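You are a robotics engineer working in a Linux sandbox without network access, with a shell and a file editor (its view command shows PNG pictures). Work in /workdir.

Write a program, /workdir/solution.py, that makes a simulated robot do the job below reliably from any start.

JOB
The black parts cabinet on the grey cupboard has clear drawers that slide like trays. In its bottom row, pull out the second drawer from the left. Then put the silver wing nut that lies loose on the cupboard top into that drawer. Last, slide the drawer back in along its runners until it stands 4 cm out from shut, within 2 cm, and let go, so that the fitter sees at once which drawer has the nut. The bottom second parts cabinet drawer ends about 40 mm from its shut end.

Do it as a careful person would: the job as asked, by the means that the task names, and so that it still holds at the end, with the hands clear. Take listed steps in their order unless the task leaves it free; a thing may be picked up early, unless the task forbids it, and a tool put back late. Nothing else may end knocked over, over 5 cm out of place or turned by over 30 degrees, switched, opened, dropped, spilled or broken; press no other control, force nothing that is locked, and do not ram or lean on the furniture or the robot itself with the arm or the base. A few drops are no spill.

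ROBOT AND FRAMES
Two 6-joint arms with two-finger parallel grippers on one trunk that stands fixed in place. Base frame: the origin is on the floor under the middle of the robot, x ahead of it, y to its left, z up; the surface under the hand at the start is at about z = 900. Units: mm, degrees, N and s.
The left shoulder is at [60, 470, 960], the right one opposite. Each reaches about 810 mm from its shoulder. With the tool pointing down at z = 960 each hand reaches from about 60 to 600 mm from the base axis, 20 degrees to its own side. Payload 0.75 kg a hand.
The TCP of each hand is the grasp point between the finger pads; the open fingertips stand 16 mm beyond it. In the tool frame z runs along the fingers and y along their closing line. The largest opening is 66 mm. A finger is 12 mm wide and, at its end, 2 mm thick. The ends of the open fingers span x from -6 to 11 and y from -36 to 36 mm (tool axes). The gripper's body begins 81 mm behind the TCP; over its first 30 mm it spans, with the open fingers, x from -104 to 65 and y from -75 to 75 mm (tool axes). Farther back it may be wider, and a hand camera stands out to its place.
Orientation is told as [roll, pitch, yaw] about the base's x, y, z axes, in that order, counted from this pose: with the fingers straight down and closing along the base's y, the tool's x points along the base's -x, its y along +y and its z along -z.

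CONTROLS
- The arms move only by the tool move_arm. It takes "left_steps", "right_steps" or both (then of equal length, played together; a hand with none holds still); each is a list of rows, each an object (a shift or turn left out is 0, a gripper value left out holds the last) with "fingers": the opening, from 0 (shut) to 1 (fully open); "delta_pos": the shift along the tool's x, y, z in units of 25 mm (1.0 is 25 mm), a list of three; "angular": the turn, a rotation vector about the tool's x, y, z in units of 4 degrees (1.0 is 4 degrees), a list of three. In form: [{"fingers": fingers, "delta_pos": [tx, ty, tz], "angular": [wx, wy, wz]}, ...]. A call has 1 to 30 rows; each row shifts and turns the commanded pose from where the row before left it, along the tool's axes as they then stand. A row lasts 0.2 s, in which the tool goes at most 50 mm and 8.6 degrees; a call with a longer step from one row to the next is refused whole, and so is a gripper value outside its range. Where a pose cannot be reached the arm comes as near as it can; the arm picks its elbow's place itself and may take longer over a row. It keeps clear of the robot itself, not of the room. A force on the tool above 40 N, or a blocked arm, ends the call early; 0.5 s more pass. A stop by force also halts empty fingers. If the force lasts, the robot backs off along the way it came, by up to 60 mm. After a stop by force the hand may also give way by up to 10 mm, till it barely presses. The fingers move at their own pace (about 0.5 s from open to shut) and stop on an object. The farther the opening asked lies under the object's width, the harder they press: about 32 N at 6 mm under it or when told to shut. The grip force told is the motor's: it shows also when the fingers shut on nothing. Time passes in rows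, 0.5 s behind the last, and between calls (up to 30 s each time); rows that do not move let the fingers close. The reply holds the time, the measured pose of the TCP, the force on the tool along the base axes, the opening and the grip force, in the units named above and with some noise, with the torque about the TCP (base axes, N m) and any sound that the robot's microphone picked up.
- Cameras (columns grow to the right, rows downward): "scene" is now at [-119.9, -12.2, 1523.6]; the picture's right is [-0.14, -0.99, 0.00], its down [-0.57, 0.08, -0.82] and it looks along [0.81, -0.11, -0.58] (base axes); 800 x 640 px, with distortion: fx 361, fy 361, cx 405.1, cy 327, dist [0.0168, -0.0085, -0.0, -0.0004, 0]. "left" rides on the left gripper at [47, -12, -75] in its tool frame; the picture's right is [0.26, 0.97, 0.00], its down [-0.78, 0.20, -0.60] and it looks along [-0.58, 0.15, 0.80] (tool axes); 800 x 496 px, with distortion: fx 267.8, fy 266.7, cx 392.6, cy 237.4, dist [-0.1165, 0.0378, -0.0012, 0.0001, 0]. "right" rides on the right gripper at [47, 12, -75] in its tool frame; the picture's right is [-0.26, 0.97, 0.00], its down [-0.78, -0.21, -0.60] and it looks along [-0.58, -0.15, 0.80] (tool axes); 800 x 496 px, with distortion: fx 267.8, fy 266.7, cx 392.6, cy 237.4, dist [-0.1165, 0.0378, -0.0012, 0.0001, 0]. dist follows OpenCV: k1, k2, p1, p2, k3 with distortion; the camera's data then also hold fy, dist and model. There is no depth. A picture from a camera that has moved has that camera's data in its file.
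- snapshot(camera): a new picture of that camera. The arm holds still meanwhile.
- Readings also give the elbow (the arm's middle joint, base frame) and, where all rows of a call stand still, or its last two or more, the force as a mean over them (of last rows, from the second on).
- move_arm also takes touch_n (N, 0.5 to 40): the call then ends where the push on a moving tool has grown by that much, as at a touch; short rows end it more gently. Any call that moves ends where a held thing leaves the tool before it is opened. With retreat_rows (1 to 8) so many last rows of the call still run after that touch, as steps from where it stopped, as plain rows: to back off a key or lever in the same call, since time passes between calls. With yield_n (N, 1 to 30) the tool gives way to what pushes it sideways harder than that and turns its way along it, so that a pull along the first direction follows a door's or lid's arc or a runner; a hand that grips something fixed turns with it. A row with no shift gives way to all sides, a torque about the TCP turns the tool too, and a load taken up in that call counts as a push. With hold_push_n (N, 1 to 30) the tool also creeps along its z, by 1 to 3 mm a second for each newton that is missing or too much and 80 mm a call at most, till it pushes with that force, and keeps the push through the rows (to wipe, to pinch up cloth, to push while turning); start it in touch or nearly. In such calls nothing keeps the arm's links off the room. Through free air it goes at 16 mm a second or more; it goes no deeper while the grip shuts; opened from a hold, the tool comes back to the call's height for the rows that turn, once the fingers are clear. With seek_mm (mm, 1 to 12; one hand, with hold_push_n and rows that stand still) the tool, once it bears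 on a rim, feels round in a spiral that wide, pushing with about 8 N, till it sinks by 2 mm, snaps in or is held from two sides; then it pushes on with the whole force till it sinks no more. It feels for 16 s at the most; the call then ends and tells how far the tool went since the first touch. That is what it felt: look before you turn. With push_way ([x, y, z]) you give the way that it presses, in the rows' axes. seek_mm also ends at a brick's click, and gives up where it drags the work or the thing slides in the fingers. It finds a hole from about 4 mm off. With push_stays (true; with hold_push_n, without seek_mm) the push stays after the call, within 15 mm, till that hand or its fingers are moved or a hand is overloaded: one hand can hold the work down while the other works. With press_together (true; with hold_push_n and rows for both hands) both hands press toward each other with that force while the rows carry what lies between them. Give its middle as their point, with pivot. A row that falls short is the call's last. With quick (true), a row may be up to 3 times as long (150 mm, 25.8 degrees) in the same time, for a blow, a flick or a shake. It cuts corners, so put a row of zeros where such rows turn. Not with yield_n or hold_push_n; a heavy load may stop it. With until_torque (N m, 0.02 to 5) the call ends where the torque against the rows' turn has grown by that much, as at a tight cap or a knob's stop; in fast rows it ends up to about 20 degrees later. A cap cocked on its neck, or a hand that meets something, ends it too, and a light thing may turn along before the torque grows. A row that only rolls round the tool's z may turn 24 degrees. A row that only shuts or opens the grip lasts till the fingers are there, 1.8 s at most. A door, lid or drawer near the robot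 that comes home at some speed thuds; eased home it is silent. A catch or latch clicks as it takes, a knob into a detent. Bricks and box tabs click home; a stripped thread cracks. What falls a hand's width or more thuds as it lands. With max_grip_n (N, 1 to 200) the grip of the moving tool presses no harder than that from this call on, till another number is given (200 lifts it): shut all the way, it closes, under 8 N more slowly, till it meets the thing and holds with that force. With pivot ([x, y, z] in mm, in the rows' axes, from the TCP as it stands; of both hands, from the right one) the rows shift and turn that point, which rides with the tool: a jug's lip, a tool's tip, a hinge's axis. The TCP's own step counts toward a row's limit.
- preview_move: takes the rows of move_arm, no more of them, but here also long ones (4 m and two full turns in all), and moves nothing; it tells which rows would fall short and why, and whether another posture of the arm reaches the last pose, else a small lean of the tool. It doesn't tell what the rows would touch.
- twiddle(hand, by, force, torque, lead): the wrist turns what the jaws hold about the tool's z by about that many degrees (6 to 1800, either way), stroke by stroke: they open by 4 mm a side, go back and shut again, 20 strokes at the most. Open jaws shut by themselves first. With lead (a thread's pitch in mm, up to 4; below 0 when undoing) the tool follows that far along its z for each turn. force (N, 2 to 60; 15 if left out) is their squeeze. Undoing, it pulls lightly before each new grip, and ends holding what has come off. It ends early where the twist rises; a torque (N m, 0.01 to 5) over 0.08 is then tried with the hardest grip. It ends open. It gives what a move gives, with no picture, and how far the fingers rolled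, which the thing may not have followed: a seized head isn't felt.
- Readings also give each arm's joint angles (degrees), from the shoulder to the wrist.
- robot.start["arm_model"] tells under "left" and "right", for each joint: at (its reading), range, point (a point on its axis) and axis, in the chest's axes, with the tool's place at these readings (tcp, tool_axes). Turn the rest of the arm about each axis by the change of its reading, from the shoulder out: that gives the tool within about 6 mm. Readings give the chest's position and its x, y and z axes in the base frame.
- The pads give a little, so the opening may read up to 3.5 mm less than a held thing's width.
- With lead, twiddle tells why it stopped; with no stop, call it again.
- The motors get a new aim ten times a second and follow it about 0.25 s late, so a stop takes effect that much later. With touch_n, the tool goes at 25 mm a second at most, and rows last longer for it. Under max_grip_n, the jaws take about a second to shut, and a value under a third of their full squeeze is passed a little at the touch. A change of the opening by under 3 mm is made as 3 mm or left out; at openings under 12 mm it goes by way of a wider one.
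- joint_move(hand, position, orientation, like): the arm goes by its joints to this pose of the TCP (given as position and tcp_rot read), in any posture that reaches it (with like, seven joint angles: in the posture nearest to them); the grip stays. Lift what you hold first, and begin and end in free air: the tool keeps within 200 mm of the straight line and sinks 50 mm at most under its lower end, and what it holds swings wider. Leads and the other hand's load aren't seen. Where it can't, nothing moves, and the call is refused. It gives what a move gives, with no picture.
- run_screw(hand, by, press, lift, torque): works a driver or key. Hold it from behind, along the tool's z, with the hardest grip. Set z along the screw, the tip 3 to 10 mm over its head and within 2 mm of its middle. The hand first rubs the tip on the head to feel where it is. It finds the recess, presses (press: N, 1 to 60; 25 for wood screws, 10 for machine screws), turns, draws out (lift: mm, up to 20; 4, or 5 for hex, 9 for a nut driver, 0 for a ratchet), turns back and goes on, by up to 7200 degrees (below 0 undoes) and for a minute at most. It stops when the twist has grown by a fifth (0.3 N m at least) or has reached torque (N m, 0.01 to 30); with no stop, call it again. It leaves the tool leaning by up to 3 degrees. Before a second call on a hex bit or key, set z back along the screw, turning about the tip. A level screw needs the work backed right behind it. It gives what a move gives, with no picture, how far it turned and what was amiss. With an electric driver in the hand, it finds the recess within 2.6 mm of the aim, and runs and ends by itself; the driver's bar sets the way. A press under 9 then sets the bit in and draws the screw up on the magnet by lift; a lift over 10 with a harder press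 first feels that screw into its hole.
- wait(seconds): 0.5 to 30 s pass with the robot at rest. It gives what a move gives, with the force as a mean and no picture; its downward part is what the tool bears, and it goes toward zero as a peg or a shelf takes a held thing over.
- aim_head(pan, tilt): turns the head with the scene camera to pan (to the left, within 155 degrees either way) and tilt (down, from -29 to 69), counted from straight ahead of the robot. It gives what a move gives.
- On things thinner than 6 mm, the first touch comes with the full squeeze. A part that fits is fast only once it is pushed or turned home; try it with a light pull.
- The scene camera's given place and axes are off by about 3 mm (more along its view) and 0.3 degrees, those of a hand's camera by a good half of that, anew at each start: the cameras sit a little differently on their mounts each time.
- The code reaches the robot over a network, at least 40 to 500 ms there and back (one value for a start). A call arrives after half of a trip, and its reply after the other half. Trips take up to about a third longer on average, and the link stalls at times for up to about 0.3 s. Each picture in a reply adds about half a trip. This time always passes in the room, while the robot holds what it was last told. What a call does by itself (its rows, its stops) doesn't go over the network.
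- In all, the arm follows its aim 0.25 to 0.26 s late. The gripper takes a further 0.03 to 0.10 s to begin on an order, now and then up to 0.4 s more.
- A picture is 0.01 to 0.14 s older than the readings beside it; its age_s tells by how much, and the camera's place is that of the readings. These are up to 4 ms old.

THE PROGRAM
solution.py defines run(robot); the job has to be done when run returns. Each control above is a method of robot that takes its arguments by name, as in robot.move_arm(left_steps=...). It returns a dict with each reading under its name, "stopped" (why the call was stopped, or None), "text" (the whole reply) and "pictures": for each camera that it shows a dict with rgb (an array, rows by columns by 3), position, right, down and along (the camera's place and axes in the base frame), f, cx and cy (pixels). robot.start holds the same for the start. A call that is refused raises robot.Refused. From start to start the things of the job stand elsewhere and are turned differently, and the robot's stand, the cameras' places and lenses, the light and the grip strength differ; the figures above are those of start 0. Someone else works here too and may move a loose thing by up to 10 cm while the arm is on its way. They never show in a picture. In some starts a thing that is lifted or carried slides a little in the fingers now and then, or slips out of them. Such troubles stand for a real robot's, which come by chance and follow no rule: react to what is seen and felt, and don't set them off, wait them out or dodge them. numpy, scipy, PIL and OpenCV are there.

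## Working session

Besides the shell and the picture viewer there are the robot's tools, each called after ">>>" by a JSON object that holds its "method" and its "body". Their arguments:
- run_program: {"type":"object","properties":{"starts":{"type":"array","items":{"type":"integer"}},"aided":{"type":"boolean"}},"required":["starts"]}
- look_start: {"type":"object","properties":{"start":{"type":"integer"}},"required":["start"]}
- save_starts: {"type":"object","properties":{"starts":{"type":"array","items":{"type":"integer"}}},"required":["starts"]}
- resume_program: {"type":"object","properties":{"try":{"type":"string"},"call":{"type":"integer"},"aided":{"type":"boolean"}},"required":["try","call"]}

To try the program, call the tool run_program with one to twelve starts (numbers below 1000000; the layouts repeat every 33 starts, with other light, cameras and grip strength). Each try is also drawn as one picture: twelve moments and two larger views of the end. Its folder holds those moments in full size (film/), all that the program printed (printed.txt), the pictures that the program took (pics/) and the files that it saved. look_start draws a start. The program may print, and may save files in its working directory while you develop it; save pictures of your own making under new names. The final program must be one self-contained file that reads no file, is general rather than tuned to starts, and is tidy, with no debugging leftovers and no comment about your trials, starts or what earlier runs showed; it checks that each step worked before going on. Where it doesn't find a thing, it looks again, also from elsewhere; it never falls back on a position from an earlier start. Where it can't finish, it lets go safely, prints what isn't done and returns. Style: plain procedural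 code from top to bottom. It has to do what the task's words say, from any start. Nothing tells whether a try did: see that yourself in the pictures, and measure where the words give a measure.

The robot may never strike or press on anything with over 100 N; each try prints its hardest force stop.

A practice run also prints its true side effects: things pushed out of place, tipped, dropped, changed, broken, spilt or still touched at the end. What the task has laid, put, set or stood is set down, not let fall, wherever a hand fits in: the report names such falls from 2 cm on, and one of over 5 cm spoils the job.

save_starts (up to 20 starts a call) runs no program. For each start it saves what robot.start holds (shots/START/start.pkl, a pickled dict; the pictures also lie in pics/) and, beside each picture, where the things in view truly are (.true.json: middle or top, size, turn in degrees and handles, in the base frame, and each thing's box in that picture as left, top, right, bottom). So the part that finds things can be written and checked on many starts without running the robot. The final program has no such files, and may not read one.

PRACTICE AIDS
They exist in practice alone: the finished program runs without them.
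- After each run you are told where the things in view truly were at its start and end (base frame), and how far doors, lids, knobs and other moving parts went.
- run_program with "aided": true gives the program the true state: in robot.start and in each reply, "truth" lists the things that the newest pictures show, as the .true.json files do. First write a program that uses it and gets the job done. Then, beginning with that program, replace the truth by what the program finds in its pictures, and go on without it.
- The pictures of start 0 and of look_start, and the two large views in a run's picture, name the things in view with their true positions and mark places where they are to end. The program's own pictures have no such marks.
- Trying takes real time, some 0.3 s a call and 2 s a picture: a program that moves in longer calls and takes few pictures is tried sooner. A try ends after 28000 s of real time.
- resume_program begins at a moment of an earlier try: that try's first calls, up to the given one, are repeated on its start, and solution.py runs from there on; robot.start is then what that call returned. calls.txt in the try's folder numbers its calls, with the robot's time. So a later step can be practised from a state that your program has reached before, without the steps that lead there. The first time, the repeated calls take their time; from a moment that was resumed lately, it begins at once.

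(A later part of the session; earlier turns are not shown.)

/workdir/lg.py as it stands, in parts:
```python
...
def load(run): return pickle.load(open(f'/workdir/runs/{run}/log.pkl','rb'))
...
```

>>> {"method": "run_program", "body": {"starts": [1,3,5,17,20,24], "aided": true}}

```text
start 1: the program ran to its end; ended at 216 s after 123 calls; force stops 0; side effects: none; picture: runs/010_start1/film.png
truly, at the start (base frame, mm): bottom second parts cabinet drawer middle [638.0, 68.0, 929.0], slid to 0.0 (shut 0.0, open 125.0); wing nut middle [389.0, 6.0, 910.0], turned 107.0 degrees; measuring jug middle [356.0, -350.0, 972.0], turned -70.0 degrees; washer middle [614.0, 162.0, 1132.0], turned -76.0 degrees; nut middle [614.0, 169.0, 1062.0], turned -57.0 degrees; nut middle [614.0, 72.0, 1135.0], turned -74.0 degrees; top left parts cabinet drawer middle [638.0, 166.0, 1148.0], slid to 0.0 (shut 0.0, open 125.0); second left parts cabinet drawer middle [638.0, 166.0, 1075.0], slid to 0.0 (shut 0.0, open 125.0); top second parts cabinet drawer middle [638.0, 68.0, 1148.0], slid to 0.0 (shut 0.0, open 125.0); washer middle [659.0, 167.0, 1132.0], turned -64.0 degrees; second second parts cabinet drawer middle [638.0, 68.0, 1075.0], slid to 0.0 (shut 0.0, open 125.0); third left parts cabinet drawer middle [638.0, 166.0, 1002.0], slid to 0.0 (shut 0.0, open 125.0); nut middle [660.0, 166.0, 1062.0], turned -25.0 degrees; nut middle [659.0, 69.0, 1135.0], turned -55.0 degrees; third second parts cabinet drawer middle [638.0, 68.0, 1002.0], slid to 0.0 (shut 0.0, open 125.0); safety goggles middle [468.0, 530.0, 997.0], turned -100.0 degrees
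truly, at the end (base frame, mm): bottom second parts cabinet drawer middle [598.0, 68.0, 929.0], slid to 40.1 (shut 0.0, open 125.0); wing nut middle [595.0, 75.0, 921.0], turned 3.0 degrees; bottom second parts cabinet drawer inside top [599.0, 68.0, 912.0], turned -90.0 degrees; safety goggles middle [468.0, 530.0, 997.0], turned -100.0 degrees; measuring jug middle [356.0, -350.0, 972.0], turned -70.0 degrees; top tool cabinet drawer middle [419.0, 700.0, 872.0], slid to 0.0 (shut 0.0, open 375.0)
truly, parts that move: bottom second parts cabinet drawer slides from 0 (shut) to 125 (open) mm: 0 at the start, 0 to 124.8 on the way, 40.1 at the end; top left parts cabinet drawer slides from 0 (shut) to 125 (open) mm: 0 at the start, 0 to 0 on the way, 0 at the end; second left parts cabinet drawer slides from 0 (shut) to 125 (open) mm: 0 at the start, 0 to 0 on the way, 0 at the end; top second parts cabinet drawer slides from 0 (shut) to 125 (open) mm: 0 at the start, 0 to 0 on the way, 0 at the end; second second parts cabinet drawer slides from 0 (shut) to 125 (open) mm: 0 at the start, 0 to 0 on the way, 0 at the end; third left parts cabinet drawer slides from 0 (shut) to 125 (open) mm: 0 at the start, 0 to 0 on the way, 0 at the end; third second parts cabinet drawer slides from 0 (shut) to 125 (open) mm: 0 at the start, 0 to 0 on the way, 0 at the end; top tool cabinet drawer slides from 0 (shut) to 375 (open) mm: 0 at the start, 0 to 0 on the way, 0 at the end

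start 3: the program ran to its end; ended at 114 s after 62 calls; force stops 0; side effects: none; picture: runs/010_start3/film.png
truly, at the start (base frame, mm): bottom second parts cabinet drawer middle [638.0, 18.0, 929.0], slid to 0.0 (shut 0.0, open 125.0); wing nut middle [409.0, -130.0, 910.0], turned 155.0 degrees; bottom second parts cabinet drawer inside top [640.0, 18.0, 912.0], turned -90.0 degrees; washer middle [615.0, 112.0, 1132.0], turned -76.0 degrees; washer middle [614.0, -176.0, 1132.0], turned -70.0 degrees; nut middle [615.0, 119.0, 1062.0], turned -57.0 degrees; nut middle [615.0, 22.0, 1135.0], turned -74.0 degrees; top left parts cabinet drawer middle [638.0, 115.0, 1148.0], slid to 0.0 (shut 0.0, open 125.0); top third parts cabinet drawer middle [638.0, -79.0, 1148.0], slid to 0.0 (shut 0.0, open 125.0); top right parts cabinet drawer middle [638.0, -176.0, 1148.0], slid to 0.0 (shut 0.0, open 125.0); second left parts cabinet drawer middle [638.0, 115.0, 1075.0], slid to 0.0 (shut 0.0, open 125.0); second third parts cabinet drawer middle [638.0, -79.0, 1075.0], slid to 0.0 (shut 0.0, open 125.0); top second parts cabinet drawer middle [638.0, 18.0, 1148.0], slid to 0.0 (shut 0.0, open 125.0); second right parts cabinet drawer middle [638.0, -176.0, 1075.0], slid to 0.0 (shut 0.0, open 125.0); second second parts cabinet drawer middle [638.0, 18.0, 1075.0], slid to 0.0 (shut 0.0, open 125.0); washer middle [660.0, 116.0, 1132.0], turned -64.0 degrees
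truly, at the end (base frame, mm): bottom second parts cabinet drawer middle [598.0, 18.0, 929.0], slid to 40.0 (shut 0.0, open 125.0); wing nut middle [594.0, 11.0, 921.0], turned 179.0 degrees; bottom second parts cabinet drawer inside top [599.0, 18.0, 912.0], turned -90.0 degrees; safety goggles middle [468.0, 480.0, 997.0], turned -100.0 degrees; measuring jug middle [530.0, -400.0, 972.0], turned -70.0 degrees; top tool cabinet drawer middle [419.0, 650.0, 872.0], slid to 0.0 (shut 0.0, open 375.0); torch middle [468.0, 800.0, 982.0], turned -70.0 degrees
truly, parts that move: bottom second parts cabinet drawer slides from 0 (shut) to 125 (open) mm: 0 at the start, 0 to 124.8 on the way, 40 at the end; top left parts cabinet drawer slides from 0 (shut) to 125 (open) mm: 0 at the start, 0 to 0 on the way, 0 at the end; top third parts cabinet drawer slides from 0 (shut) to 125 (open) mm: 0 at the start, 0 to 0 on the way, 0 at the end; top right parts cabinet drawer slides from 0 (shut) to 125 (open) mm: 0 at the start, 0 to 0 on the way, 0 at the end; second left parts cabinet drawer slides from 0 (shut) to 125 (open) mm: 0 at the start, 0 to 0 on the way, 0 at the end; second third parts cabinet drawer slides from 0 (shut) to 125 (open) mm: 0 at the start, 0 to 0 on the way, 0 at the end; top second parts cabinet drawer slides from 0 (shut) to 125 (open) mm: 0 at the start, 0 to 0 on the way, 0 at the end; second right parts cabinet drawer slides from 0 (shut) to 125 (open) mm: 0 at the start, 0 to 0 on the way, 0 at the end

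start 5: the program ran to its end; ended at 151 s after 94 calls; force stops 0; side effects: none; picture: runs/010_start5/film.png
truly, at the start (base frame, mm): bottom second parts cabinet drawer middle [638.0, -81.0, 929.0], slid to 0.0 (shut 0.0, open 125.0); wing nut middle [459.0, -145.0, 910.0], turned 62.0 degrees; bottom second parts cabinet drawer inside top [640.0, -81.0, 912.0], turned -90.0 degrees; safety goggles middle [468.0, 380.0, 997.0], turned -100.0 degrees; top tool cabinet drawer middle [419.0, 550.0, 872.0], slid to 0.0 (shut 0.0, open 375.0); washer middle [615.0, -276.0, 1132.0], turned -70.0 degrees; torch middle [468.0, 700.0, 982.0], turned -70.0 degrees; top third parts cabinet drawer middle [638.0, -178.0, 1148.0], slid to 0.0 (shut 0.0, open 125.0); nut middle [614.0, -78.0, 1135.0], turned -74.0 degrees; top right parts cabinet drawer middle [638.0, -275.0, 1148.0], slid to 0.0 (shut 0.0, open 125.0); second third parts cabinet drawer middle [638.0, -178.0, 1075.0], slid to 0.0 (shut 0.0, open 125.0); second right parts cabinet drawer middle [638.0, -275.0, 1075.0], slid to 0.0 (shut 0.0, open 125.0); top second parts cabinet drawer middle [638.0, -81.0, 1148.0], slid to 0.0 (shut 0.0, open 125.0); washer middle [660.0, -273.0, 1132.0], turned -60.0 degrees; second second parts cabinet drawer middle [638.0, -81.0, 1075.0], slid to 0.0 (shut 0.0, open 125.0); third third parts cabinet drawer middle [638.0, -178.0, 1002.0], slid to 0.0 (shut 0.0, open 125.0)
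truly, at the end (base frame, mm): bottom second parts cabinet drawer middle [601.0, -81.0, 929.0], slid to 37.0 (shut 0.0, open 125.0); wing nut middle [598.0, -72.0, 921.0], turned 1.0 degrees; bottom second parts cabinet drawer inside top [602.0, -81.0, 912.0], turned -90.0 degrees; safety goggles middle [468.0, 380.0, 997.0], turned -100.0 degrees; measuring jug middle [514.0, -500.0, 972.0], turned -70.0 degrees; top tool cabinet drawer middle [419.0, 550.0, 872.0], slid to 0.0 (shut 0.0, open 375.0); torch middle [468.0, 700.0, 982.0], turned -70.0 degrees; washer middle [615.0, -276.0, 1132.0], turned -70.0 degrees; second tool cabinet drawer middle [419.0, 550.0, 779.0], slid to 0.0 (shut 0.0, open 375.0); top right parts cabinet drawer middle [638.0, -275.0, 1148.0], slid to 0.0 (shut 0.0, open 125.0); flat screwdriver middle [628.0, 600.0, 975.0], turned -85.0 degrees; second right parts cabinet drawer middle [638.0, -275.0, 1075.0], slid to 0.0 (shut 0.0, open 125.0)
truly, parts that move: bottom second parts cabinet drawer slides from 0 (shut) to 125 (open) mm: 0 at the start, 0 to 124.8 on the way, 37 at the end; top tool cabinet drawer slides from 0 (shut) to 375 (open) mm: 0 at the start, 0 to 0 on the way, 0 at the end; top third parts cabinet drawer slides from 0 (shut) to 125 (open) mm: 0 at the start, 0 to 0 on the way, 0 at the end; top right parts cabinet drawer slides from 0 (shut) to 125 (open) mm: 0 at the start, 0 to 0 on the way, 0 at the end; second third parts cabinet drawer slides from 0 (shut) to 125 (open) mm: 0 at the start, 0 to 0 on the way, 0 at the end; second right parts cabinet drawer slides from 0 (shut) to 125 (open) mm: 0 at the start, 0 to 0 on the way, 0 at the end; top second parts cabinet drawer slides from 0 (shut) to 125 (open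) mm: 0 at the start, 0 to 0 on the way, 0 at the end; second second parts cabinet drawer slides from 0 (shut) to 125 (open) mm: 0 at the start, 0 to 0 on the way, 0 at the end

start 17: the program ran to its end; ended at 176 s after 91 calls; force stops 0; side effects: none; picture: runs/010_start17/film.png
truly, at the start (base frame, mm): bottom second parts cabinet drawer middle [788.0, 169.0, 929.0], slid to 0.0 (shut 0.0, open 125.0); wing nut middle [500.0, 50.0, 910.0], turned -117.0 degrees; bottom second parts cabinet drawer inside top [790.0, 169.0, 912.0], turned -90.0 degrees; measuring jug middle [594.0, -250.0, 972.0], turned -70.0 degrees
truly, at the end (base frame, mm): bottom second parts cabinet drawer middle [751.0, 169.0, 929.0], slid to 36.6 (shut 0.0, open 125.0); wing nut middle [747.0, 164.0, 917.0], turned 174.0 degrees; bottom second parts cabinet drawer inside top [753.0, 169.0, 912.0], turned -90.0 degrees; safety goggles middle [618.0, 630.0, 997.0], turned -100.0 degrees
truly, parts that move: bottom second parts cabinet drawer slides from 0 (shut) to 125 (open) mm: 0 at the start, 0 to 124.8 on the way, 36.6 at the end; second left parts cabinet drawer slides from 0 (shut) to 125 (open) mm: 0 at the start, 0 to 0 on the way, 0 at the end; third left parts cabinet drawer slides from 0 (shut) to 125 (open) mm: 0 at the start, 0 to 0 on the way, 0 at the end; second second parts cabinet drawer slides from 0 (shut) to 125 (open) mm: 0 at the start, 0 to 0 on the way, 0 at the end; third second parts cabinet drawer slides from 0 (shut) to 125 (open) mm: 0 at the start, 0 to 0 on the way, 0 at the end; top left parts cabinet drawer slides from 0 (shut) to 125 (open) mm: 0 at the start, 0 to 0 on the way, 0 at the end; top second parts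 cabinet drawer slides from 0 (shut) to 125 (open) mm: 0 at the start, 0 to 0 on the way, 0 at the end; bottom left parts cabinet drawer slides from 0 (shut) to 125 (open) mm: 0 at the start, 0 to 0 on the way, 0 at the end
The left arm was stopped: stopped in row 9 (left hand): the held thing left the tool; the commanded pose is now the measured one

start 20: the program ran to its end; ended at 105 s after 67 calls; force stops 2, the hardest at 42 N; side effects: none; picture: runs/010_start20/film.png
truly, at the start (base frame, mm): bottom second parts cabinet drawer middle [638.0, -382.0, 929.0], slid to 0.0 (shut 0.0, open 125.0); wing nut middle [373.0, -485.0, 910.0], turned 160.0 degrees; bottom second parts cabinet drawer inside top [640.0, -382.0, 912.0], turned -90.0 degrees; torch middle [468.0, 400.0, 982.0], turned -70.0 degrees; nut middle [614.0, -378.0, 1135.0], turned -74.0 degrees; top third parts cabinet drawer middle [638.0, -478.0, 1148.0], slid to 0.0 (shut 0.0, open 125.0); top second parts cabinet drawer middle [638.0, -382.0, 1148.0], slid to 0.0 (shut 0.0, open 125.0); washer middle [615.0, -576.0, 1132.0], turned -70.0 degrees; second third parts cabinet drawer middle [638.0, -478.0, 1075.0], slid to 0.0 (shut 0.0, open 125.0); washer middle [614.0, -288.0, 1132.0], turned -76.0 degrees; second second parts cabinet drawer middle [638.0, -382.0, 1075.0], slid to 0.0 (shut 0.0, open 125.0); nut middle [659.0, -381.0, 1135.0], turned -55.0 degrees; nut middle [614.0, -281.0, 1062.0], turned -57.0 degrees; top right parts cabinet drawer middle [638.0, -575.0, 1148.0], slid to 0.0 (shut 0.0, open 125.0); top left parts cabinet drawer middle [638.0, -284.0, 1148.0], slid to 0.0 (shut 0.0, open 125.0); third third parts cabinet drawer middle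 [638.0, -478.0, 1002.0], slid to 0.0 (shut 0.0, open 125.0)
truly, at the end (base frame, mm): bottom second parts cabinet drawer middle [604.0, -382.0, 929.0], slid to 33.6 (shut 0.0, open 125.0); wing nut middle [604.0, -385.0, 921.0], turned 180.0 degrees; bottom second parts cabinet drawer inside top [606.0, -382.0, 912.0], turned -90.0 degrees; torch middle [468.0, 400.0, 982.0], turned -70.0 degrees; nut middle [614.0, -378.0, 1135.0], turned -74.0 degrees; washer middle [615.0, -576.0, 1132.0], turned -70.0 degrees; top third parts cabinet drawer middle [638.0, -478.0, 1148.0], slid to 0.0 (shut 0.0, open 125.0); second third parts cabinet drawer middle [638.0, -478.0, 1075.0], slid to 0.0 (shut 0.0, open 125.0); top second parts cabinet drawer middle [638.0, -382.0, 1148.0], slid to 0.0 (shut 0.0, open 125.0); top right parts cabinet drawer middle [638.0, -575.0, 1148.0], slid to 0.0 (shut 0.0, open 125.0); second second parts cabinet drawer middle [638.0, -382.0, 1075.0], slid to 0.0 (shut 0.0, open 125.0); washer middle [614.0, -288.0, 1132.0], turned -76.0 degrees; top tool cabinet drawer middle [419.0, 250.0, 872.0], slid to 0.0 (shut 0.0, open 375.0); second right parts cabinet drawer middle [638.0, -575.0, 1075.0], slid to 0.0 (shut 0.0, open 125.0); nut middle [659.0, -381.0, 1135.0], turned -55.0 degrees; washer middle [660.0, -573.0, 1132.0], turned -60.0 degrees
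truly, parts that move: bottom second parts cabinet drawer slides from 0 (shut) to 125 (open) mm: 0 at the start, 0 to 121.5 on the way, 33.6 at the end; top third parts cabinet drawer slides from 0 (shut) to 125 (open) mm: 0 at the start, 0 to 0 on the way, 0 at the end; top second parts cabinet drawer slides from 0 (shut) to 125 (open) mm: 0 at the start, 0 to 0 on the way, 0 at the end; second third parts cabinet drawer slides from 0 (shut) to 125 (open) mm: 0 at the start, 0 to 0 on the way, 0 at the end; second second parts cabinet drawer slides from 0 (shut) to 125 (open) mm: 0 at the start, 0 to 0 on the way, 0 at the end; top right parts cabinet drawer slides from 0 (shut) to 125 (open) mm: 0 at the start, 0 to 0 on the way, 0 at the end; top left parts cabinet drawer slides from 0 (shut) to 125 (open) mm: 0 at the start, 0 to 0 on the way, 0 at the end; third third parts cabinet drawer slides from 0 (shut) to 125 (open) mm: 0 at the start, 0 to 0 on the way, 0 at the end
The right arm was stopped: stopped in row 1 (right hand): the force on the tool passed its limit at 42 N (the readings are from after the stop); the commanded pose is now the measured one
The right arm was stopped: stopped in row 1 (right hand): the force on the tool passed its limit at 40 N (the readings are from after the stop); the commanded pose is now the measured one

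start 24: the program ran to its end; ended at 197 s after 102 calls; force stops 0; side effects: none; picture: runs/010_start24/film.png
truly, at the start (base frame, mm): bottom second parts cabinet drawer middle [638.0, 19.0, 929.0], slid to 0.0 (shut 0.0, open 125.0); wing nut middle [419.0, -40.0, 910.0], turned 107.0 degrees; bottom second parts cabinet drawer inside top [640.0, 19.0, 912.0], turned -90.0 degrees; washer middle [614.0, 112.0, 1132.0], turned -76.0 degrees; nut middle [614.0, 22.0, 1135.0], turned -74.0 degrees; nut middle [614.0, 119.0, 1062.0], turned -57.0 degrees; washer middle [615.0, -176.0, 1132.0], turned -70.0 degrees; top left parts cabinet drawer middle [638.0, 116.0, 1148.0], slid to 0.0 (shut 0.0, open 125.0); top second parts cabinet drawer middle [638.0, 19.0, 1148.0], slid to 0.0 (shut 0.0, open 125.0); second left parts cabinet drawer middle [638.0, 116.0, 1075.0], slid to 0.0 (shut 0.0, open 125.0); second second parts cabinet drawer middle [638.0, 19.0, 1075.0], slid to 0.0 (shut 0.0, open 125.0); top right parts cabinet drawer middle [638.0, -175.0, 1148.0], slid to 0.0 (shut 0.0, open 125.0); top third parts cabinet drawer middle [638.0, -78.0, 1148.0], slid to 0.0 (shut 0.0, open 125.0); washer middle [659.0, 117.0, 1132.0], turned -64.0 degrees; second right parts cabinet drawer middle [638.0, -175.0, 1075.0], slid to 0.0 (shut 0.0, open 125.0); nut middle [659.0, 19.0, 1135.0], turned -55.0 degrees
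truly, at the end (base frame, mm): bottom second parts cabinet drawer middle [597.0, 19.0, 929.0], slid to 40.7 (shut 0.0, open 125.0); wing nut middle [595.0, 9.0, 921.0], turned 175.0 degrees; bottom second parts cabinet drawer inside top [599.0, 19.0, 912.0], turned -90.0 degrees; safety goggles middle [468.0, 480.0, 997.0], turned -100.0 degrees; measuring jug middle [495.0, -400.0, 972.0], turned -70.0 degrees; top tool cabinet drawer middle [419.0, 650.0, 872.0], slid to 0.0 (shut 0.0, open 375.0); torch middle [468.0, 800.0, 982.0], turned -70.0 degrees
truly, parts that move: bottom second parts cabinet drawer slides from 0 (shut) to 125 (open) mm: 0 at the start, 0 to 124.8 on the way, 40.7 at the end; top left parts cabinet drawer slides from 0 (shut) to 125 (open) mm: 0 at the start, 0 to 0 on the way, 0 at the end; top second parts cabinet drawer slides from 0 (shut) to 125 (open) mm: 0 at the start, 0 to 0 on the way, 0 at the end; second left parts cabinet drawer slides from 0 (shut) to 125 (open) mm: 0 at the start, 0 to 0 on the way, 0 at the end; second second parts cabinet drawer slides from 0 (shut) to 125 (open) mm: 0 at the start, 0 to 0 on the way, 0 at the end; top right parts cabinet drawer slides from 0 (shut) to 125 (open) mm: 0 at the start, 0 to 0 on the way, 0 at the end; top third parts cabinet drawer slides from 0 (shut) to 125 (open) mm: 0 at the start, 0 to 0 on the way, 0 at the end; second right parts cabinet drawer slides from 0 (shut) to 125 (open) mm: 0 at the start, 0 to 0 on the way, 0 at the end
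```

```bash
cd /workdir && ls runs | tail -8 && for s in 1 17; do echo == $s; grep -v "nudge\|   move" runs/010_start$s/notes.txt | cut -c1-170; done
```

```text
009_start0
009_start1
010_start1
010_start17
010_start20
010_start24
010_start3
010_start5
== 1
[5] scene 0  Tout 0.0 Tnut [389.   6. 910.] y107.0 t0
[5] CABINET [574.8  75.4 902. ] 0.61
[8] scene 1  Tout 0.0 Tnut [-185.8  -69.4    8. ] y107.0 t0
[8]  nut (0.86, array([-181.,  -61.,    5.]), 114, True)
[16]  travel 7 l [-210.   50.  150.] [  0. -45. -25.] miss [-1.4 -1.7 -4.4] q [-61. -83.  94.  35.  46. -53.]
[16] look 2 l 117 tip [-207.7   51.2  147.5] gap 65.9  Tout 0.0 Tnut [-185.8  -69.4    8. ] y107.0 t0
[19]  travel 9 l [-60.    0.   63.5] [  0. -58.   0.] miss [-1.7  2.  -9.1] q [-57. -48.  70.  67.  51. -91.]
[19] look 3 l 69 tip [-62.1   4.6  54. ] gap 65.9  Tout 0.0 Tnut [-185.8  -69.4    8. ] y107.0 t0
[22] look 4 l 51 tip [-33.5  -0.7  42.1] gap 65.9  Tout 0.0 Tnut [-185.8  -69.4    8. ] y107.0 t0
[25]  fingers 40.0 -> 55.5 27.0 tip [-9.5 -1.6 44.7]
[30] look 5 l 77 tip [-133.3   -0.9   46.4] gap 55.5  Tout 123.6 Tnut [-185.8  -69.4    8. ] y107.0 t0
[31] look 6 l 81 tip [-135.4   -0.8   47. ] gap 55.5  Tout 124.8 Tnut [-185.8  -69.4    8. ] y107.0 t0
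[33]  fingers 66.0 -> 65.9 0.0 tip [-136.5   -1.9   50.5]
[35] SLID 125.0 125.0
[41]  travel 22 l [-310.6  397.8  253.2] [ 0.  0. -1.] miss [-1.7  4.9 -5. ] q [   1. -104.   84.    2.  112.    2.]
[42] scene 7  Tout 124.8 Tnut [-185.8  -69.4    8. ] y107.0 t0
[42]  nut (0.85, array([-181.2,  -61. ,    5. ]), 114, True)
[52]  travel 25 l [-181.2  -61.    62. ] [  2. -11. -63.] miss [  1.1   3.2 -12.1] q [-56. -40.  41.   5.  81.   8.]
[52] look 8 l 21 tip [-180.1  -57.8   49.9] gap 35.9  Tout 124.8 Tnut [-113.8  -88.4    8. ] y107.0 t0
[52]  nut None
[52] PICKED None
[59]  travel 27 l [-310.6  397.8  253.2] [ 0.  0. -1.] miss [ 0.6  3.  -2.2] q [   1. -104.   84.    1.  111.    3.]
[60] scene 9  Tout 124.8 Tnut [-113.8  -88.4    8. ] y107.0 t0
[60]  nut (0.83, array([-109.,  -80.,    5.]), 126, True)
[68]  travel 30 r [-210. -150.  150.] [  0. -45.  26.] miss [ 4.6 -1.1 -2.6] q [ 61. -75.  85. -34.  47.  51.]
[68] look 10 r 123 tip [-204.7 -131.5  155.7] gap 65.9  Tout 124.8 Tnut [-113.8  -88.4    8. ] y107.0 t0
[74]  travel 32 r [-109.  -80.   62.] [-11. -22. 108.] miss [-1.   1.4 -7.4] q [ 42. -38.  37.  18.  75. -66.]
[74] look 11 r 16 tip [-110.   -78.6   54.6] gap 35.9  Tout 124.8 Tnut [-113.8  -88.4    8. ] y107.0 t0
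[74]  nut (0.86, array([-103.3,  -80.8,    5. ]), 108, True)
[78]  travel 34 r [-103.3  -80.8   62. ] [ -7. -25.  92.] miss [ 1.3 -0.9 -0.2] q [ 42. -40.  39.  16.  71. -51.]
[78] look 12 r 29 tip [-102.1  -81.2   60.4] gap 35.9  Tout 124.8 Tnut [-113.8  -88.4    8. ] y107.0 t0
[78]  nut (0.85, array([-104.2,  -81.7,    5. ]), 108, True)
[81] look 13 r 24 tip [-104.5  -80.9   28.3] gap 35.9  Tout 124.8 Tnut [-113.8  -88.4    8. ] y107.0 t0
[81]  nut (0.84, array([-105.9,  -83.6,    5. ]), 102, True)
[89] TOUCH [ 0.  -0.1  2.2] corner -0.6
[90]  fingers 0 -> 1.9 26.7 tip [-105.1  -84.5    6.2]
[92]  fingers 36.0 -> 35.9 0.1 tip [-105.7  -85.     6.1]
[93] PICKED None
[100]  travel 50 r [-320.6 -542.1  253.2] [ 0.  0. -1.] miss [-4.7 -2.6 -1.3] q [  -7. -106.   84.    5.  114.   -7.]
[101] scene 14  Tout 124.8 Tnut [-110.8  -82.4    8. ] y89.0 t0
[101]  nut (0.86, array([-103.1,  -75.5,    5. ]), 90, True)
[112]  travel 54 r [-103.1  -75.5   62. ] [ -5. -26.  83.] miss [  3.7  -1.4 -13.2] q [ 42. -38.  39.  16.  70. -43.]
[112] look 15 r 34 tip [-99.3 -76.3  48.8] gap 35.9  Tout 124.8 Tnut [-110.8  -82.4    8. ] y89.0 t0
[112]  nut (0.85, array([-102.1,  -76. ,    5. ]), 90, True)
[114] look 16 r 32 tip [-102.7  -75.7   29.9] gap 35.9  Tout 124.8 Tnut [-110.8  -82.4    8. ] y89.0 t0
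[114]  nut (0.82, array([-103.5,  -76.2,    5. ]), 90, True)
[120] TOUCH [ 0.5 -0.5  1.6] corner -0.3
[122]  fingers 0 -> 11.5 27.4 tip [-103.9  -76.2    3.3]
[124] PICKED [-103.5  -76.2    2.    -4.5  -25.8   82.9]
[130]  travel 67 r [-204.3 -113.2   42. ] [ -5. -26. -17.] miss [-1.2 -0.9 -0.8] q [ 62. -45.  53. -24.  85.  82.]
[130] look 17 r 26 tip [-206.3 -114.2   40.5] gap 11.8  Tout 124.8 Tnut [-206.8 -127.4   44. ] y-14.0 t2
[136] TOUCH [1.5 0.4 1.2] corner 0.3
[138]  fingers 36.0 -> 34.8 0.1 tip [-204.7 -117.2    3.6]
[140] ASIDE [-204.3 -113.2    2.    -4.5  -25.8  -16.7   -5.3  -27.   -14.4]
[146]  travel 78 r [-320.6 -542.1  253.2] [ 0.  0. -1.] miss [-2.2 -4.3 -1.2] q [  -8. -105.   83.    5.  113.   -7.]
[147] scene 18  Tout 124.8 Tnut [-202.8 -126.4    8. ] y-15.0 t0
[147]  nut (0.84, array([-197.9, -116.7,    5. ]), 162, True)
[157]  travel 81 l [-197.9 -116.7   62. ] [ -1. -25. -20.] miss [  1.9   3.7 -14.8] q [-66. -38.  40.  22.  73. -46.]
[157] look 19 l 48 tip [-196.1 -111.6   45.5] gap 35.9  Tout 124.8 Tnut [-202.8 -126.4    8. ] y-15.0 t0
[157]  nut (0.81, array([-197.5, -120.1,    5. ]), 162, True)
[161] look 20 l 46 tip [-198.8 -120.    28.5] gap 35.9  Tout 124.8 Tnut [-202.8 -126.4    8. ] y-15.0 t0
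[161]  nut (0.83, array([-198.2, -120.7,    5. ]), 168, True)
[168] TOUCH [ 0.1 -0.   6.6] corner 5.6
[170]  fingers 0 -> 11.8 26.6 tip [-195.5 -117.     8.5]
[171] PICKED [-198.2 -120.7    2.    -1.4  -24.6  -20.4]
[175]  travel 96 l [-66.2   5.2 101.5] [  4. -34.  -1.] miss [ 0.8 -2.   1.1] q [-53. -42.  40.  32.  75. -54.]
[175] look 21 l 43 tip [-60.7   4.2  99.4] gap 11.8  Tout 124.8 Tnut [-71.8  -0.4 103. ] y1.0 t10
[178] look 22 l 28 tip [-54.    5.8  82.8] gap 11.8  Tout 124.8 Tnut [-64.8  -0.4  86. ] y2.0 t9
[181] look 23 l 21 tip [-54.4   4.5  51.3] gap 11.8  Tout 124.8 Tnut [-64.8  -1.4  55. ] y2.0 t9
[184] look 24 l 14 tip [-55.5   4.6  20.8] gap 11.8  Tout 124.8 Tnut [-65.8  -1.4  24. ] y2.0 t9
[186]  fingers 20.0 -> 20.0 0.1 tip [-54.7   4.9  19.2]
[191]  fingers 66.0 -> 65.9 0.0 tip [-55.9   6.8 100.4]
[191] look 25 l 40 tip [-55.8   7.1  99. ] gap 65.9  Tout 124.8 Tnut [-63.8  -0.4  19. ] y3.0 t0
[191] LAID True [-54.2   5.2  21.3   3.5 -33.8  -0.6]
[194]  travel 110 l [-185.     0.    63.5] [  0. -58.   0.] miss [ 0.8 -0.6  4.9] q [ -72.  -58.   85.   71.   62. -106.]
[194] look 26 l 89 tip [-182.4    1.6   72.9] gap 65.9  Tout 124.8 Tnut [-63.8  -0.4  19. ] y3.0 t0
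[199] look 27 l 69 tip [-160.4   -0.9   44.1] gap 65.9  Tout 124.8 Tnut [-63.8  -0.4  19. ] y3.0 t0
[202]  fingers 40.0 -> 55.5 27.2 tip [-134.    -0.1   44. ]
[206] look 28 l 53 tip [-51.1  -1.   42.5] gap 55.5  Tout 40.4 Tnut [20.2 -0.4 19. ] y3.0 t0
[208]  fingers 66.0 -> 65.5 0.0 tip [-50.9  -0.9  40.4]
[209] SLID 40.0 41.1
[216]  travel 123 l [-310.6  397.8  253.2] [ 0.  0. -1.] miss [0.6 6.1 1.8] q [   0. -104.   83.    1.  112.    3.]
== 17
[5] scene 0  Tout 0.0 Tnut [500.  50. 910.] y-117.0 t0
[5] CABINET [717.6 170.7 901.2] 0.2
[9] scene 1  Tout 0.0 Tnut [-217.6 -120.7    8.8] y-117.0 t0
[9]  nut (0.84, array([-218.5, -118.9,    5. ]), 60, True)
[16]  travel 7 l [-210.   50.  150.] [  0. -45. -15.] miss [ -0.3   3.3 -11.7] q [-35. -75.  87.  24.  40. -33.]
[16] look 2 l 114 tip [-205.7   56.6  136.4] gap 65.9  Tout 0.0 Tnut [-217.6 -120.7    8.8] y-117.0 t0
[20]  travel 9 l [-60.    0.   63.5] [  0. -58.   0.] miss [ 1.  -1.7 -1. ] q [-36. -43.  61.  57.  34. -72.]
[20] look 3 l 62 tip [-60.3  -2.7  63.8] gap 65.9  Tout 0.0 Tnut [-217.6 -120.7    8.8] y-117.0 t0
[23] look 4 l 45 tip [-33.9  -0.9  42.8] gap 65.9  Tout 0.0 Tnut [-217.6 -120.7    8.8] y-117.0 t0
[26]  fingers 40.0 -> 55.4 33.1 tip [-11.   -0.3  43.5]
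[31] look 5 l 64 tip [-133.3    0.5   45.5] gap 55.4  Tout 121.8 Tnut [-217.6 -120.7    8.8] y-117.0 t0
[32] look 6 l 71 tip [-137.4    0.3   46.1] gap 55.4  Tout 124.8 Tnut [-217.6 -120.7    8.8] y-117.0 t0
[34]  fingers 66.0 -> 65.9 0.0 tip [-137.5    0.4   49. ]
[36] SLID 125.0 125.0
[43]  travel 22 l [-456.5  300.7  253.8] [ 0.  0. -0.] miss [-1.5  2.3  0.8] q [   2. -106.   85.   -0.  110.    3.]
[44] scene 7  Tout 124.8 Tnut [-217.6 -120.7    8.8] y-117.0 t0
[44]  nut (0.85, array([-218.6, -119.4,    5. ]), 60, True)
[54]  travel 25 l [-218.6 -119.4   62. ] [   4.  -29. -105.] miss [ -1.2   2.  -12.7] q [-36. -36.  36. -25.  76.  72.]
[54] look 8 l 6 tip [-219.8 -117.4   49.3] gap 35.9  Tout 124.8 Tnut [-212.6 -191.7    8.8] y-117.0 t0
[54]  nut None
[54] PICKED None
[61]  travel 27 l [-456.5  300.7  253.8] [ 0.  0. -0.] miss [-1.7  4.2 -2.5] q [   4. -107.   86.   -1.  108.    4.]
[62] scene 9  Tout 124.8 Tnut [-212.6 -191.7    8.8] y-117.0 t0
[62]  nut (0.85, array([-215.5, -188.1,    5. ]), 60, True)
[72]  travel 30 l [-215.5 -188.1   62. ] [  5. -41. -99.] miss [ -2.2  -0.  -18. ] q [-39. -31.  34. -35.  64.  68.]
[72] look 10 l 6 tip [-217.6 -188.1   44. ] gap 35.9  Tout 124.8 Tnut [-212.6 -191.7    8.8] y-117.0 t0
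[72]  nut (0.77, array([-205.1, -201.5,    5. ]), 60, True)
[74] look 11 l 4 tip [-205.3 -200.5   28.2] gap 35.9  Tout 124.8 Tnut [-212.6 -191.7    8.8] y-117.0 t0
[74]  nut (0.68, array([-205.7, -203.1,    5. ]), 54, True)
[82] TOUCH [-0.8  0.7 11.2] corner 8.1
[84]  fingers 0 -> 11.9 32.6 tip [-209.6 -203.6   12.7]
[85] PICKED [-205.7 -203.1    2.     5.4  -41.3  -99.5]
[85] STOPPED 43 stopped in row 9 (left hand): the held thing left the tool; the commanded pose is now the measured one
[85] SOUND ['heard: thud']
[89]  travel 43 l [-65.5  -7.  101.5] [ -6. -35.   0.] miss [-105.7  -87.3   39. ] q [-36. -46.  40. -13.  64.  23.]
[97]  fingers 66.0 -> 65.9 0.1 tip [-52.3  -8.2  97. ]
[97] look 12 l 49 tip [-52.9  -6.4  91.9] gap 65.9  Tout 124.8 Tnut [-156.6 -111.7    3.8] y-169.0 t114
[97] LAID False [-53.5  -7.   22.9  -6.  -35.2   0.3]
[104]  travel 47 l [-456.5  300.7  253.8] [ 0.  0. -0.] miss [-2.9  5.4  0.9] q [   4. -107.   84.   -2.  109.    5.]
[105] scene 13  Tout 124.8 Tnut [-156.6 -111.7    3.8] y-169.0 t114
[105]  nut (0.79, array([-153.7, -111.6,    5. ]), 192, False)
[115]  travel 50 l [-153.7 -111.6   62. ] [ -3. -37.   3.] miss [ -1.1   1.6 -19.4] q [-48. -34.  37.  30.  63. -57.]
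[115] look 14 l 43 tip [-155.8 -107.6   43.5] gap 35.9  Tout 124.8 Tnut [-156.6 -111.7    3.8] y-169.0 t114
[115]  nut (0.76, array([-152.4, -111.6,    5. ]), 204, False)
[119] look 15 l 40 tip [-152.6 -112.6   28.3] gap 35.9  Tout 124.8 Tnut [-156.6 -111.7    3.8] y-169.0 t114
[119]  nut (0.77, array([-150.6, -111.6,    5. ]), 204, False)
[126] TOUCH [ 0.3 -0.6  3.4] corner 1.0
[127]  fingers 0 -> 8.1 33.6 tip [-149.8 -111.8    6.8]
[129] PICKED [-150.6 -111.6    2.    -3.2  -37.5    3.3]
[133]  travel 64 l [-66.2 -11.7 101.5] [-10. -35.   1.] miss [ 1.1 -3.1 -0.6] q [-31. -35.  28.   9.  62. -30.]
[133] look 16 l 42 tip [-63.5 -16.8  98.5] gap 7.8  Tout 124.8 Tnut [-68.6 -12.7  97.8] y173.0 t100
[135] look 17 l 35 tip [-55.9 -10.7  84.5] gap 7.8  Tout 124.8 Tnut [-61.6  -6.7  82.8] y173.0 t100
[138] look 18 l 23 tip [-53.6 -10.5  53.6] gap 7.8  Tout 124.8 Tnut [-58.6  -6.7  51.8] y173.0 t99
[141] look 19 l 12 tip [-54.  -12.1  20.4] gap 7.8  Tout 124.8 Tnut [-58.6  -8.7  18.8] y173.0 t100
[143]  fingers 20.0 -> 19.7 0.0 tip [-54.  -12.4  19. ]
[148]  fingers 66.0 -> 65.6 0.1 tip [-56.7 -12.9  98.7]
[148] look 20 l 60 tip [-57.  -13.3  97.6] gap 65.6  Tout 124.8 Tnut [-59.6  -6.7  15.8] y174.0 t114
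[148] LAID True [-54.2 -11.7  21.8  -9.7 -34.7   0.7]
[152]  travel 77 l [-185.     0.    63.5] [  0. -58.   0.] miss [ 3.5 -1.1  7.9] q [-46. -60.  87.  75.  40. -98.]
[152] look 21 l 88 tip [-176.1    2.4   77.6] gap 65.6  Tout 124.8 Tnut [-59.6  -6.7  15.8] y174.0 t114
[155] look 22 l 71 tip [-159.     0.3   44.4] gap 65.6  Tout 124.8 Tnut [-59.6  -6.7  15.8] y174.0 t114
[159]  fingers 40.0 -> 55.1 32.7 tip [-135.4    1.4   42.3]
[162] look 23 l 38 tip [-51.5   0.3  40.5] gap 55.4  Tout 38.5 Tnut [27.4 -6.7 15.8] y174.0 t114
[164] look 24 l 40 tip [-49.7   0.3  40.6] gap 55.6  Tout 36.7 Tnut [29.4 -6.7 15.8] y174.0 t114
[166]  fingers 66.0 -> 65.9 0.0 tip [-48.8   0.8  40.2]
[168] SLID 40.0 39.7
[176]  travel 91 l [-456.5  300.7  253.8] [ 0.  0. -0.] miss [-2.5  3.7 -0.3] q [   3. -107.   86.   -1.  109.    3.]
```

```bash
cd /workdir && grep -n -B7 -A3 "STOPPED" runs/010_start20/notes.txt | cut -c1-150; grep -h -A1 TOUCH runs/010_start{3,5,20,24}/notes.txt | cut -c1-120; cat > fa.py <<'EOF'
import pickle,glob,sys,numpy as np
from core import *
np.set_printoptions(precision=2,suppress=True,linewidth=200)
F=[dict(f,run=d) for p in sys.argv[1:] for d in sorted(glob.glob(f'runs/{p}_*/fol.pkl')) for f in pickle.load(open(d,'rb')) if f['ran']]
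for j in range(6):
    for by in ('nudge','move_straight','travel'):
        R={'same':[],'rev':[]}
        for f in F:
            if f['by']!=by or abs(f['l1'][j])<1 or abs(f['path'][-1][j]-f['q0'][j])<0.05: continue
            s=f['l1'][j]; R['same' if f['l0'][j]*s>0.99 else 'rev'].append(s*(f['q1'][j]-f['path'][-1][j]))
        print(j,by,' '.join(f"{k} n{len(v)} over {np.percentile(v,[10,50,90])}" for k,v in R.items() if v))
# shoulder reversals against stretch
for f in F:
    if f['by']!='travel' and f['l0'][1]*f['l1'][1]<-0.99:
        q=f['q1']; st=np.cos(np.radians(q[1]))+np.cos(np.radians(q[1]+q[2])); f['st']=st; f['o']=f['l1'][1]*(q[1]-f['path'][-1][1])
for r in sorted({f['run'] for f in F}):
    print(r[5:-8],' '.join(f"{f['st']:.1f}{'v' if f['l1'][1]>0 else '^'}{f['o']:+.1f}" for f in F if f['run']==r and 'st' in f))
EOF
python3 fa.py 010
```

```text
12-[20]      nudge 12 miss [ 1.5 -0.5  0.3] lead [-1.  1. -1.] F [-9. -2.  2.]
13-[21]      nudge 13 miss [ 1.2 -0.7  0.9] lead [1. 1. 1.] F [3. 0. 4.]
14-[22]      nudge 14 miss [-0.   1.4  0.1] lead [1. 1. 1.] F [ 4. -2.  4.]
15-[22] look 4 r 49 tip [-34.3   1.6  43.4] gap 66.0  Tout 0.0 Tnut [-195.2 -106.6   11.4] y160.0 t0
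16-[24]    move 16 [-10.    0.   43.5] miss [-2.9 -0.9 -3.3] lead [-1.  1. -1.] F [-14.  -3.   3.]
17-[25]      nudge 17 miss [-2.6 -0.3 -3.6] lead [-1.  1. -1.] F [-26.  -3.   4.]
18-[26]      nudge 18 miss [-2.  -0.4 -3.7] lead [-1.  1. -1.] F [-37.  -6.   6.]
19:[26] STOPPED 19 stopped in row 1 (right hand): the force on the tool passed its limit at 42 N (the readings are from after the stop); the commanded
20-[27]      nudge 19 miss [-2.4 -0.1 -3.5] lead [0. 0. 0.] F [-6. -0.  4.]
21-[28]  fingers 40.0 -> 55.5 22.8 tip [-13.    1.   39.4]
22-[32]    move 21 [-135.     1.    39.4] miss [ 0.7 -0.1  0. ] lead [ 1. -1.  1.] F [14.  4. -0.]
--
35-[52]  nut (0.85, array([-195.9, -106.8,    5. ]), 162, True)
36-[54]    move 32 [-195.9 -106.8   10. ] miss [0.6 1.2 0.4] lead [1. 1. 1.] F [ 2. -2.  8.]
37-[54]      nudge 33 miss [-1.   0.8 -0.7] lead [-1.  1.  1.] F [2. 1. 8.]
38-[55]      nudge 34 miss [-1.7 -0.8  0.7] lead [-1.  1.  1.] F [-1.  2.  7.]
39-[56]      nudge 35 miss [-1.3 -0.7  2.4] lead [-1.  1.  1.] F [-4.  0. 14.]
40-[57]      nudge 36 miss [-1.  -0.8  2.6] lead [-1.  1.  1.] F [-13.  -1.  18.]
41-[58] TOUCH [-1.1 -0.8  3.5] corner 4.0
42:[58] STOPPED 38 stopped in row 1 (right hand): the force on the tool passed its limit at 40 N (the readings are from after the stop); the commanded
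43-[59]  fingers 0 -> 11.8 23.2 tip [-197.  -109.     5.7]
44-[60]    move 39 [-195.9 -106.8   42. ] miss [-1.8 -0.6 -4.1] lead [ 1. -1. -1.] F [  0.  -1. -10.]
45-[60] PICKED [-195.9 -106.8    2.     0.1  -15.   -17.1]
[66] TOUCH [-0.3 -0.7  4.9] corner 2.2
[67]  fingers 0 -> 11.6 26.9 tip [-157.6 -146.6    6.6]
--
[30] TOUCH [ 0.5 -0.3  0.5] corner 0.9
[32]  fingers 0 -> 11.5 32.8 tip [-107.6  -67.4    2.3]
--
[46] TOUCH [-0.3 -0.5  1.1] corner 1.7
[47]  fingers 36.0 -> 34.6 0.1 tip [-206.4 -189.3    3. ]
--
[103] TOUCH [ 1.2 -0.4  5.3] corner 5.7
[104]  fingers 0 -> 11.5 33.4 tip [-205.7 -185.6    7.4]
--
[58] TOUCH [-1.1 -0.8  3.5] corner 4.0
[58] STOPPED 38 stopped in row 1 (right hand): the force on the tool passed its limit at 40 N (the readings are from aft
--
[40] TOUCH [0.  0.3 1.1] corner 0.0
[42]  fingers 0 -> 11.5 32.9 tip [-149.8  -56.4    3.1]
--
[58] TOUCH [ 1.4 -0.5  1.6] corner 0.9
[60]  fingers 36.0 -> 35.4 0.0 tip [-205.2   86.4    3.9]
--
[133] TOUCH [ 0.  -0.5  2.5] corner 2.6
[135]  fingers 0 -> 11.5 33.0 tip [-201.7   86.9    4.3]
0 nudge same n16 over [-0.1  -0.01  0.23] rev n13 over [-0.13 -0.06  0.  ]
0 move_straight same n40 over [-0.19  0.03  0.18] rev n77 over [-0.14  0.05  0.41]
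0 travel same n11 over [-0.13  0.26  1.83] rev n50 over [-0.09  0.15  3.02]
1 nudge same n14 over [-0.48 -0.29 -0.03]
1 move_straight same n80 over [-0.23  0.03  0.29] rev n53 over [-0.36  0.05  0.39]
1 travel same n25 over [-0.52  0.38  1.28] rev n36 over [-0.71 -0.06  1.34]
2 nudge same n82 over [-0.37 -0.01  0.32] rev n6 over [-0.44 -0.22  0.16]
2 move_straight same n67 over [-0.43 -0.11  0.35] rev n68 over [-0.85 -0.37  0.35]
2 travel same n25 over [-0.5  -0.07  1.14] rev n37 over [-0.76 -0.14  0.98]
3 nudge same n42 over [-0.16  0.01  0.29] rev n21 over [-0.14  0.12  0.4 ]
3 move_straight same n56 over [-0.26  0.08  0.53] rev n68 over [-0.31  0.18  0.82]
3 travel same n23 over [-0.87  0.43  1.65] rev n39 over [-0.1   0.74  1.56]
4 nudge same n77 over [-0.43 -0.01  0.43] rev n17 over [-0.26 -0.09  0.13]
4 move_straight same n65 over [-0.36 -0.03  0.27] rev n71 over [-0.51 -0.17  0.29]
4 travel same n22 over [-0.74 -0.22  0.11] rev n39 over [-0.85 -0.34  0.12]
5 nudge same n55 over [-0.28  0.02  0.22] rev n29 over [-0.43 -0.02  0.27]
5 move_straight same n71 over [-0.4   0.03  0.59] rev n62 over [-0.47  0.03  0.92]
5 travel same n21 over [-0.92  0.09  1.63] rev n41 over [-0.64  0.29  2.21]
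010_start1 1.5^-0.4 1.8v+0.4 1.8^-0.1 1.8v-0.3 1.8^-0.1 1.7^-0.2 1.6^-0.4
010_start17 1.5^-0.4 1.9^+0.2 1.8^+0.2 1.4v-0.3 1.6^-0.1
010_start20 1.2^+0.1 0.9^-0.2
010_start24 1.8^+0.1 1.8v-0.3 1.4^+0.1 1.6^-0.1 1.5^+0.3 1.8^+0.7 1.8v+0.3 1.8^+0.5 1.8v+0.6 1.7^-0.3
010_start3 1.6^-0.6 1.8^+0.2 1.8v+0.3 1.8^+0.3 1.7^+0.7
010_start5 1.5^-0.5 1.1^-0.4 1.4^-0.2 1.1^-0.2 1.7^-0.1 1.5^-0.1
```

```bash
cd /workdir && cat > fb.py <<'EOF'
import pickle,glob,sys,numpy as np
from core import *
np.set_printoptions(precision=2,suppress=True,linewidth=200)
F=[dict(f,run=d) for p in sys.argv[1:] for d in sorted(glob.glob(f'runs/{p}_*/fol.pkl')) for f in pickle.load(open(d,'rb')) if f['ran'] and f['by']!='nudge']
c=lambda a:np.cos(np.radians(a)); st=lambda q:c(q[1])+c(q[1]+q[2]); fo=lambda q:c(q[1]+q[2])
for j in (1,2,4):
    A=[];b=[]
    for f in F:
        q0,q1=f['q0'],f['path'][-1]
        A.append([st(q1)-st(q0),fo(q1)-fo(q0),f['l1'][j]-f['l0'][j],f['l1'][j]*st(q1)-f['l0'][j]*st(q0)]); b.append(f['q1'][j]-q1[j])
    A=np.array(A);b=np.array(b)
    for cols in ([0],[0,2],[0,3],[0,1,2,3]):
        x=np.linalg.lstsq(A[:,cols],b,rcond=None)[0]; print(j,cols,x,b.std().round(2),(b-A[:,cols]@x).std().round(2))
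for r in sorted({f['run'] for f in F}):
    print(r[5:-8],' '.join(f"{f['arm'][0]}{st(f['path'][-1])-st(f['q0']):+.1f}:{f['q1'][1]-f['path'][-1][1]:+.1f}/{f['q1'][2]-f['path'][-1][2]:+.1f}" for f in F if f['run']==r and abs(st(f['path'][-1])-st(f['q0']))>0.6))
EOF
python3 fb.py 010
```

```text
1 [0] [0.89] 0.51 0.34
1 [0, 2] [0.88 0.03] 0.51 0.34
1 [0, 3] [0.87 0.02] 0.51 0.34
1 [0, 1, 2, 3] [ 0.85  0.24 -0.08  0.08] 0.51 0.34
2 [0] [-0.27] 0.58 0.56
2 [0, 2] [-0.45 -0.15] 0.58 0.53
2 [0, 3] [-0.41 -0.1 ] 0.58 0.53
2 [0, 1, 2, 3] [-0.45  0.3  -0.11 -0.02] 0.58 0.53
4 [0] [0.39] 0.39 0.35
4 [0, 2] [ 0.33 -0.08] 0.39 0.34
4 [0, 3] [ 0.36 -0.05] 0.39 0.34
4 [0, 1, 2, 3] [ 0.33 -0.65 -0.13  0.04] 0.39 0.33
010_start1 l-0.7:-0.6/+1.4 l+1.1:+1.1/+0.2 l-1.1:-0.5/+0.8 r-1.1:-1.2/+1.1 r+1.1:+1.7/-1.0 r-1.0:-0.8/+0.8 l+1.1:+1.2/+0.7 l-0.9:-0.1/-0.3
010_start17 l-0.7:-0.6/+0.2 l+1.1:+1.2/-0.4 l-1.2:-1.3/+1.5 l+1.2:+1.4/+0.3 l-1.2:-1.4/+0.8 l+1.2:+1.6/+0.4 l-1.0:-1.1/+0.8
010_start20 
010_start24 l-0.8:+0.1/+0.4 r-0.6:-0.1/-0.1 l-0.7:+0.0/-0.1 l+1.0:+1.5/-0.1 l-0.9:-0.0/-0.2 l+0.7:+1.3/+0.2 l-1.0:-1.4/+1.3
010_start3 l-0.7:-0.3/+0.5 r-0.7:-0.1/+0.6 l-0.9:-0.1/-0.2 l+1.2:+1.3/+0.6 l-1.0:-0.7/+1.0
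010_start5 r+0.7:+0.5/+0.4 r+0.9:+1.0/+0.3 r-0.7:-0.4/+0.4 r-0.9:-0.2/+0.3
```

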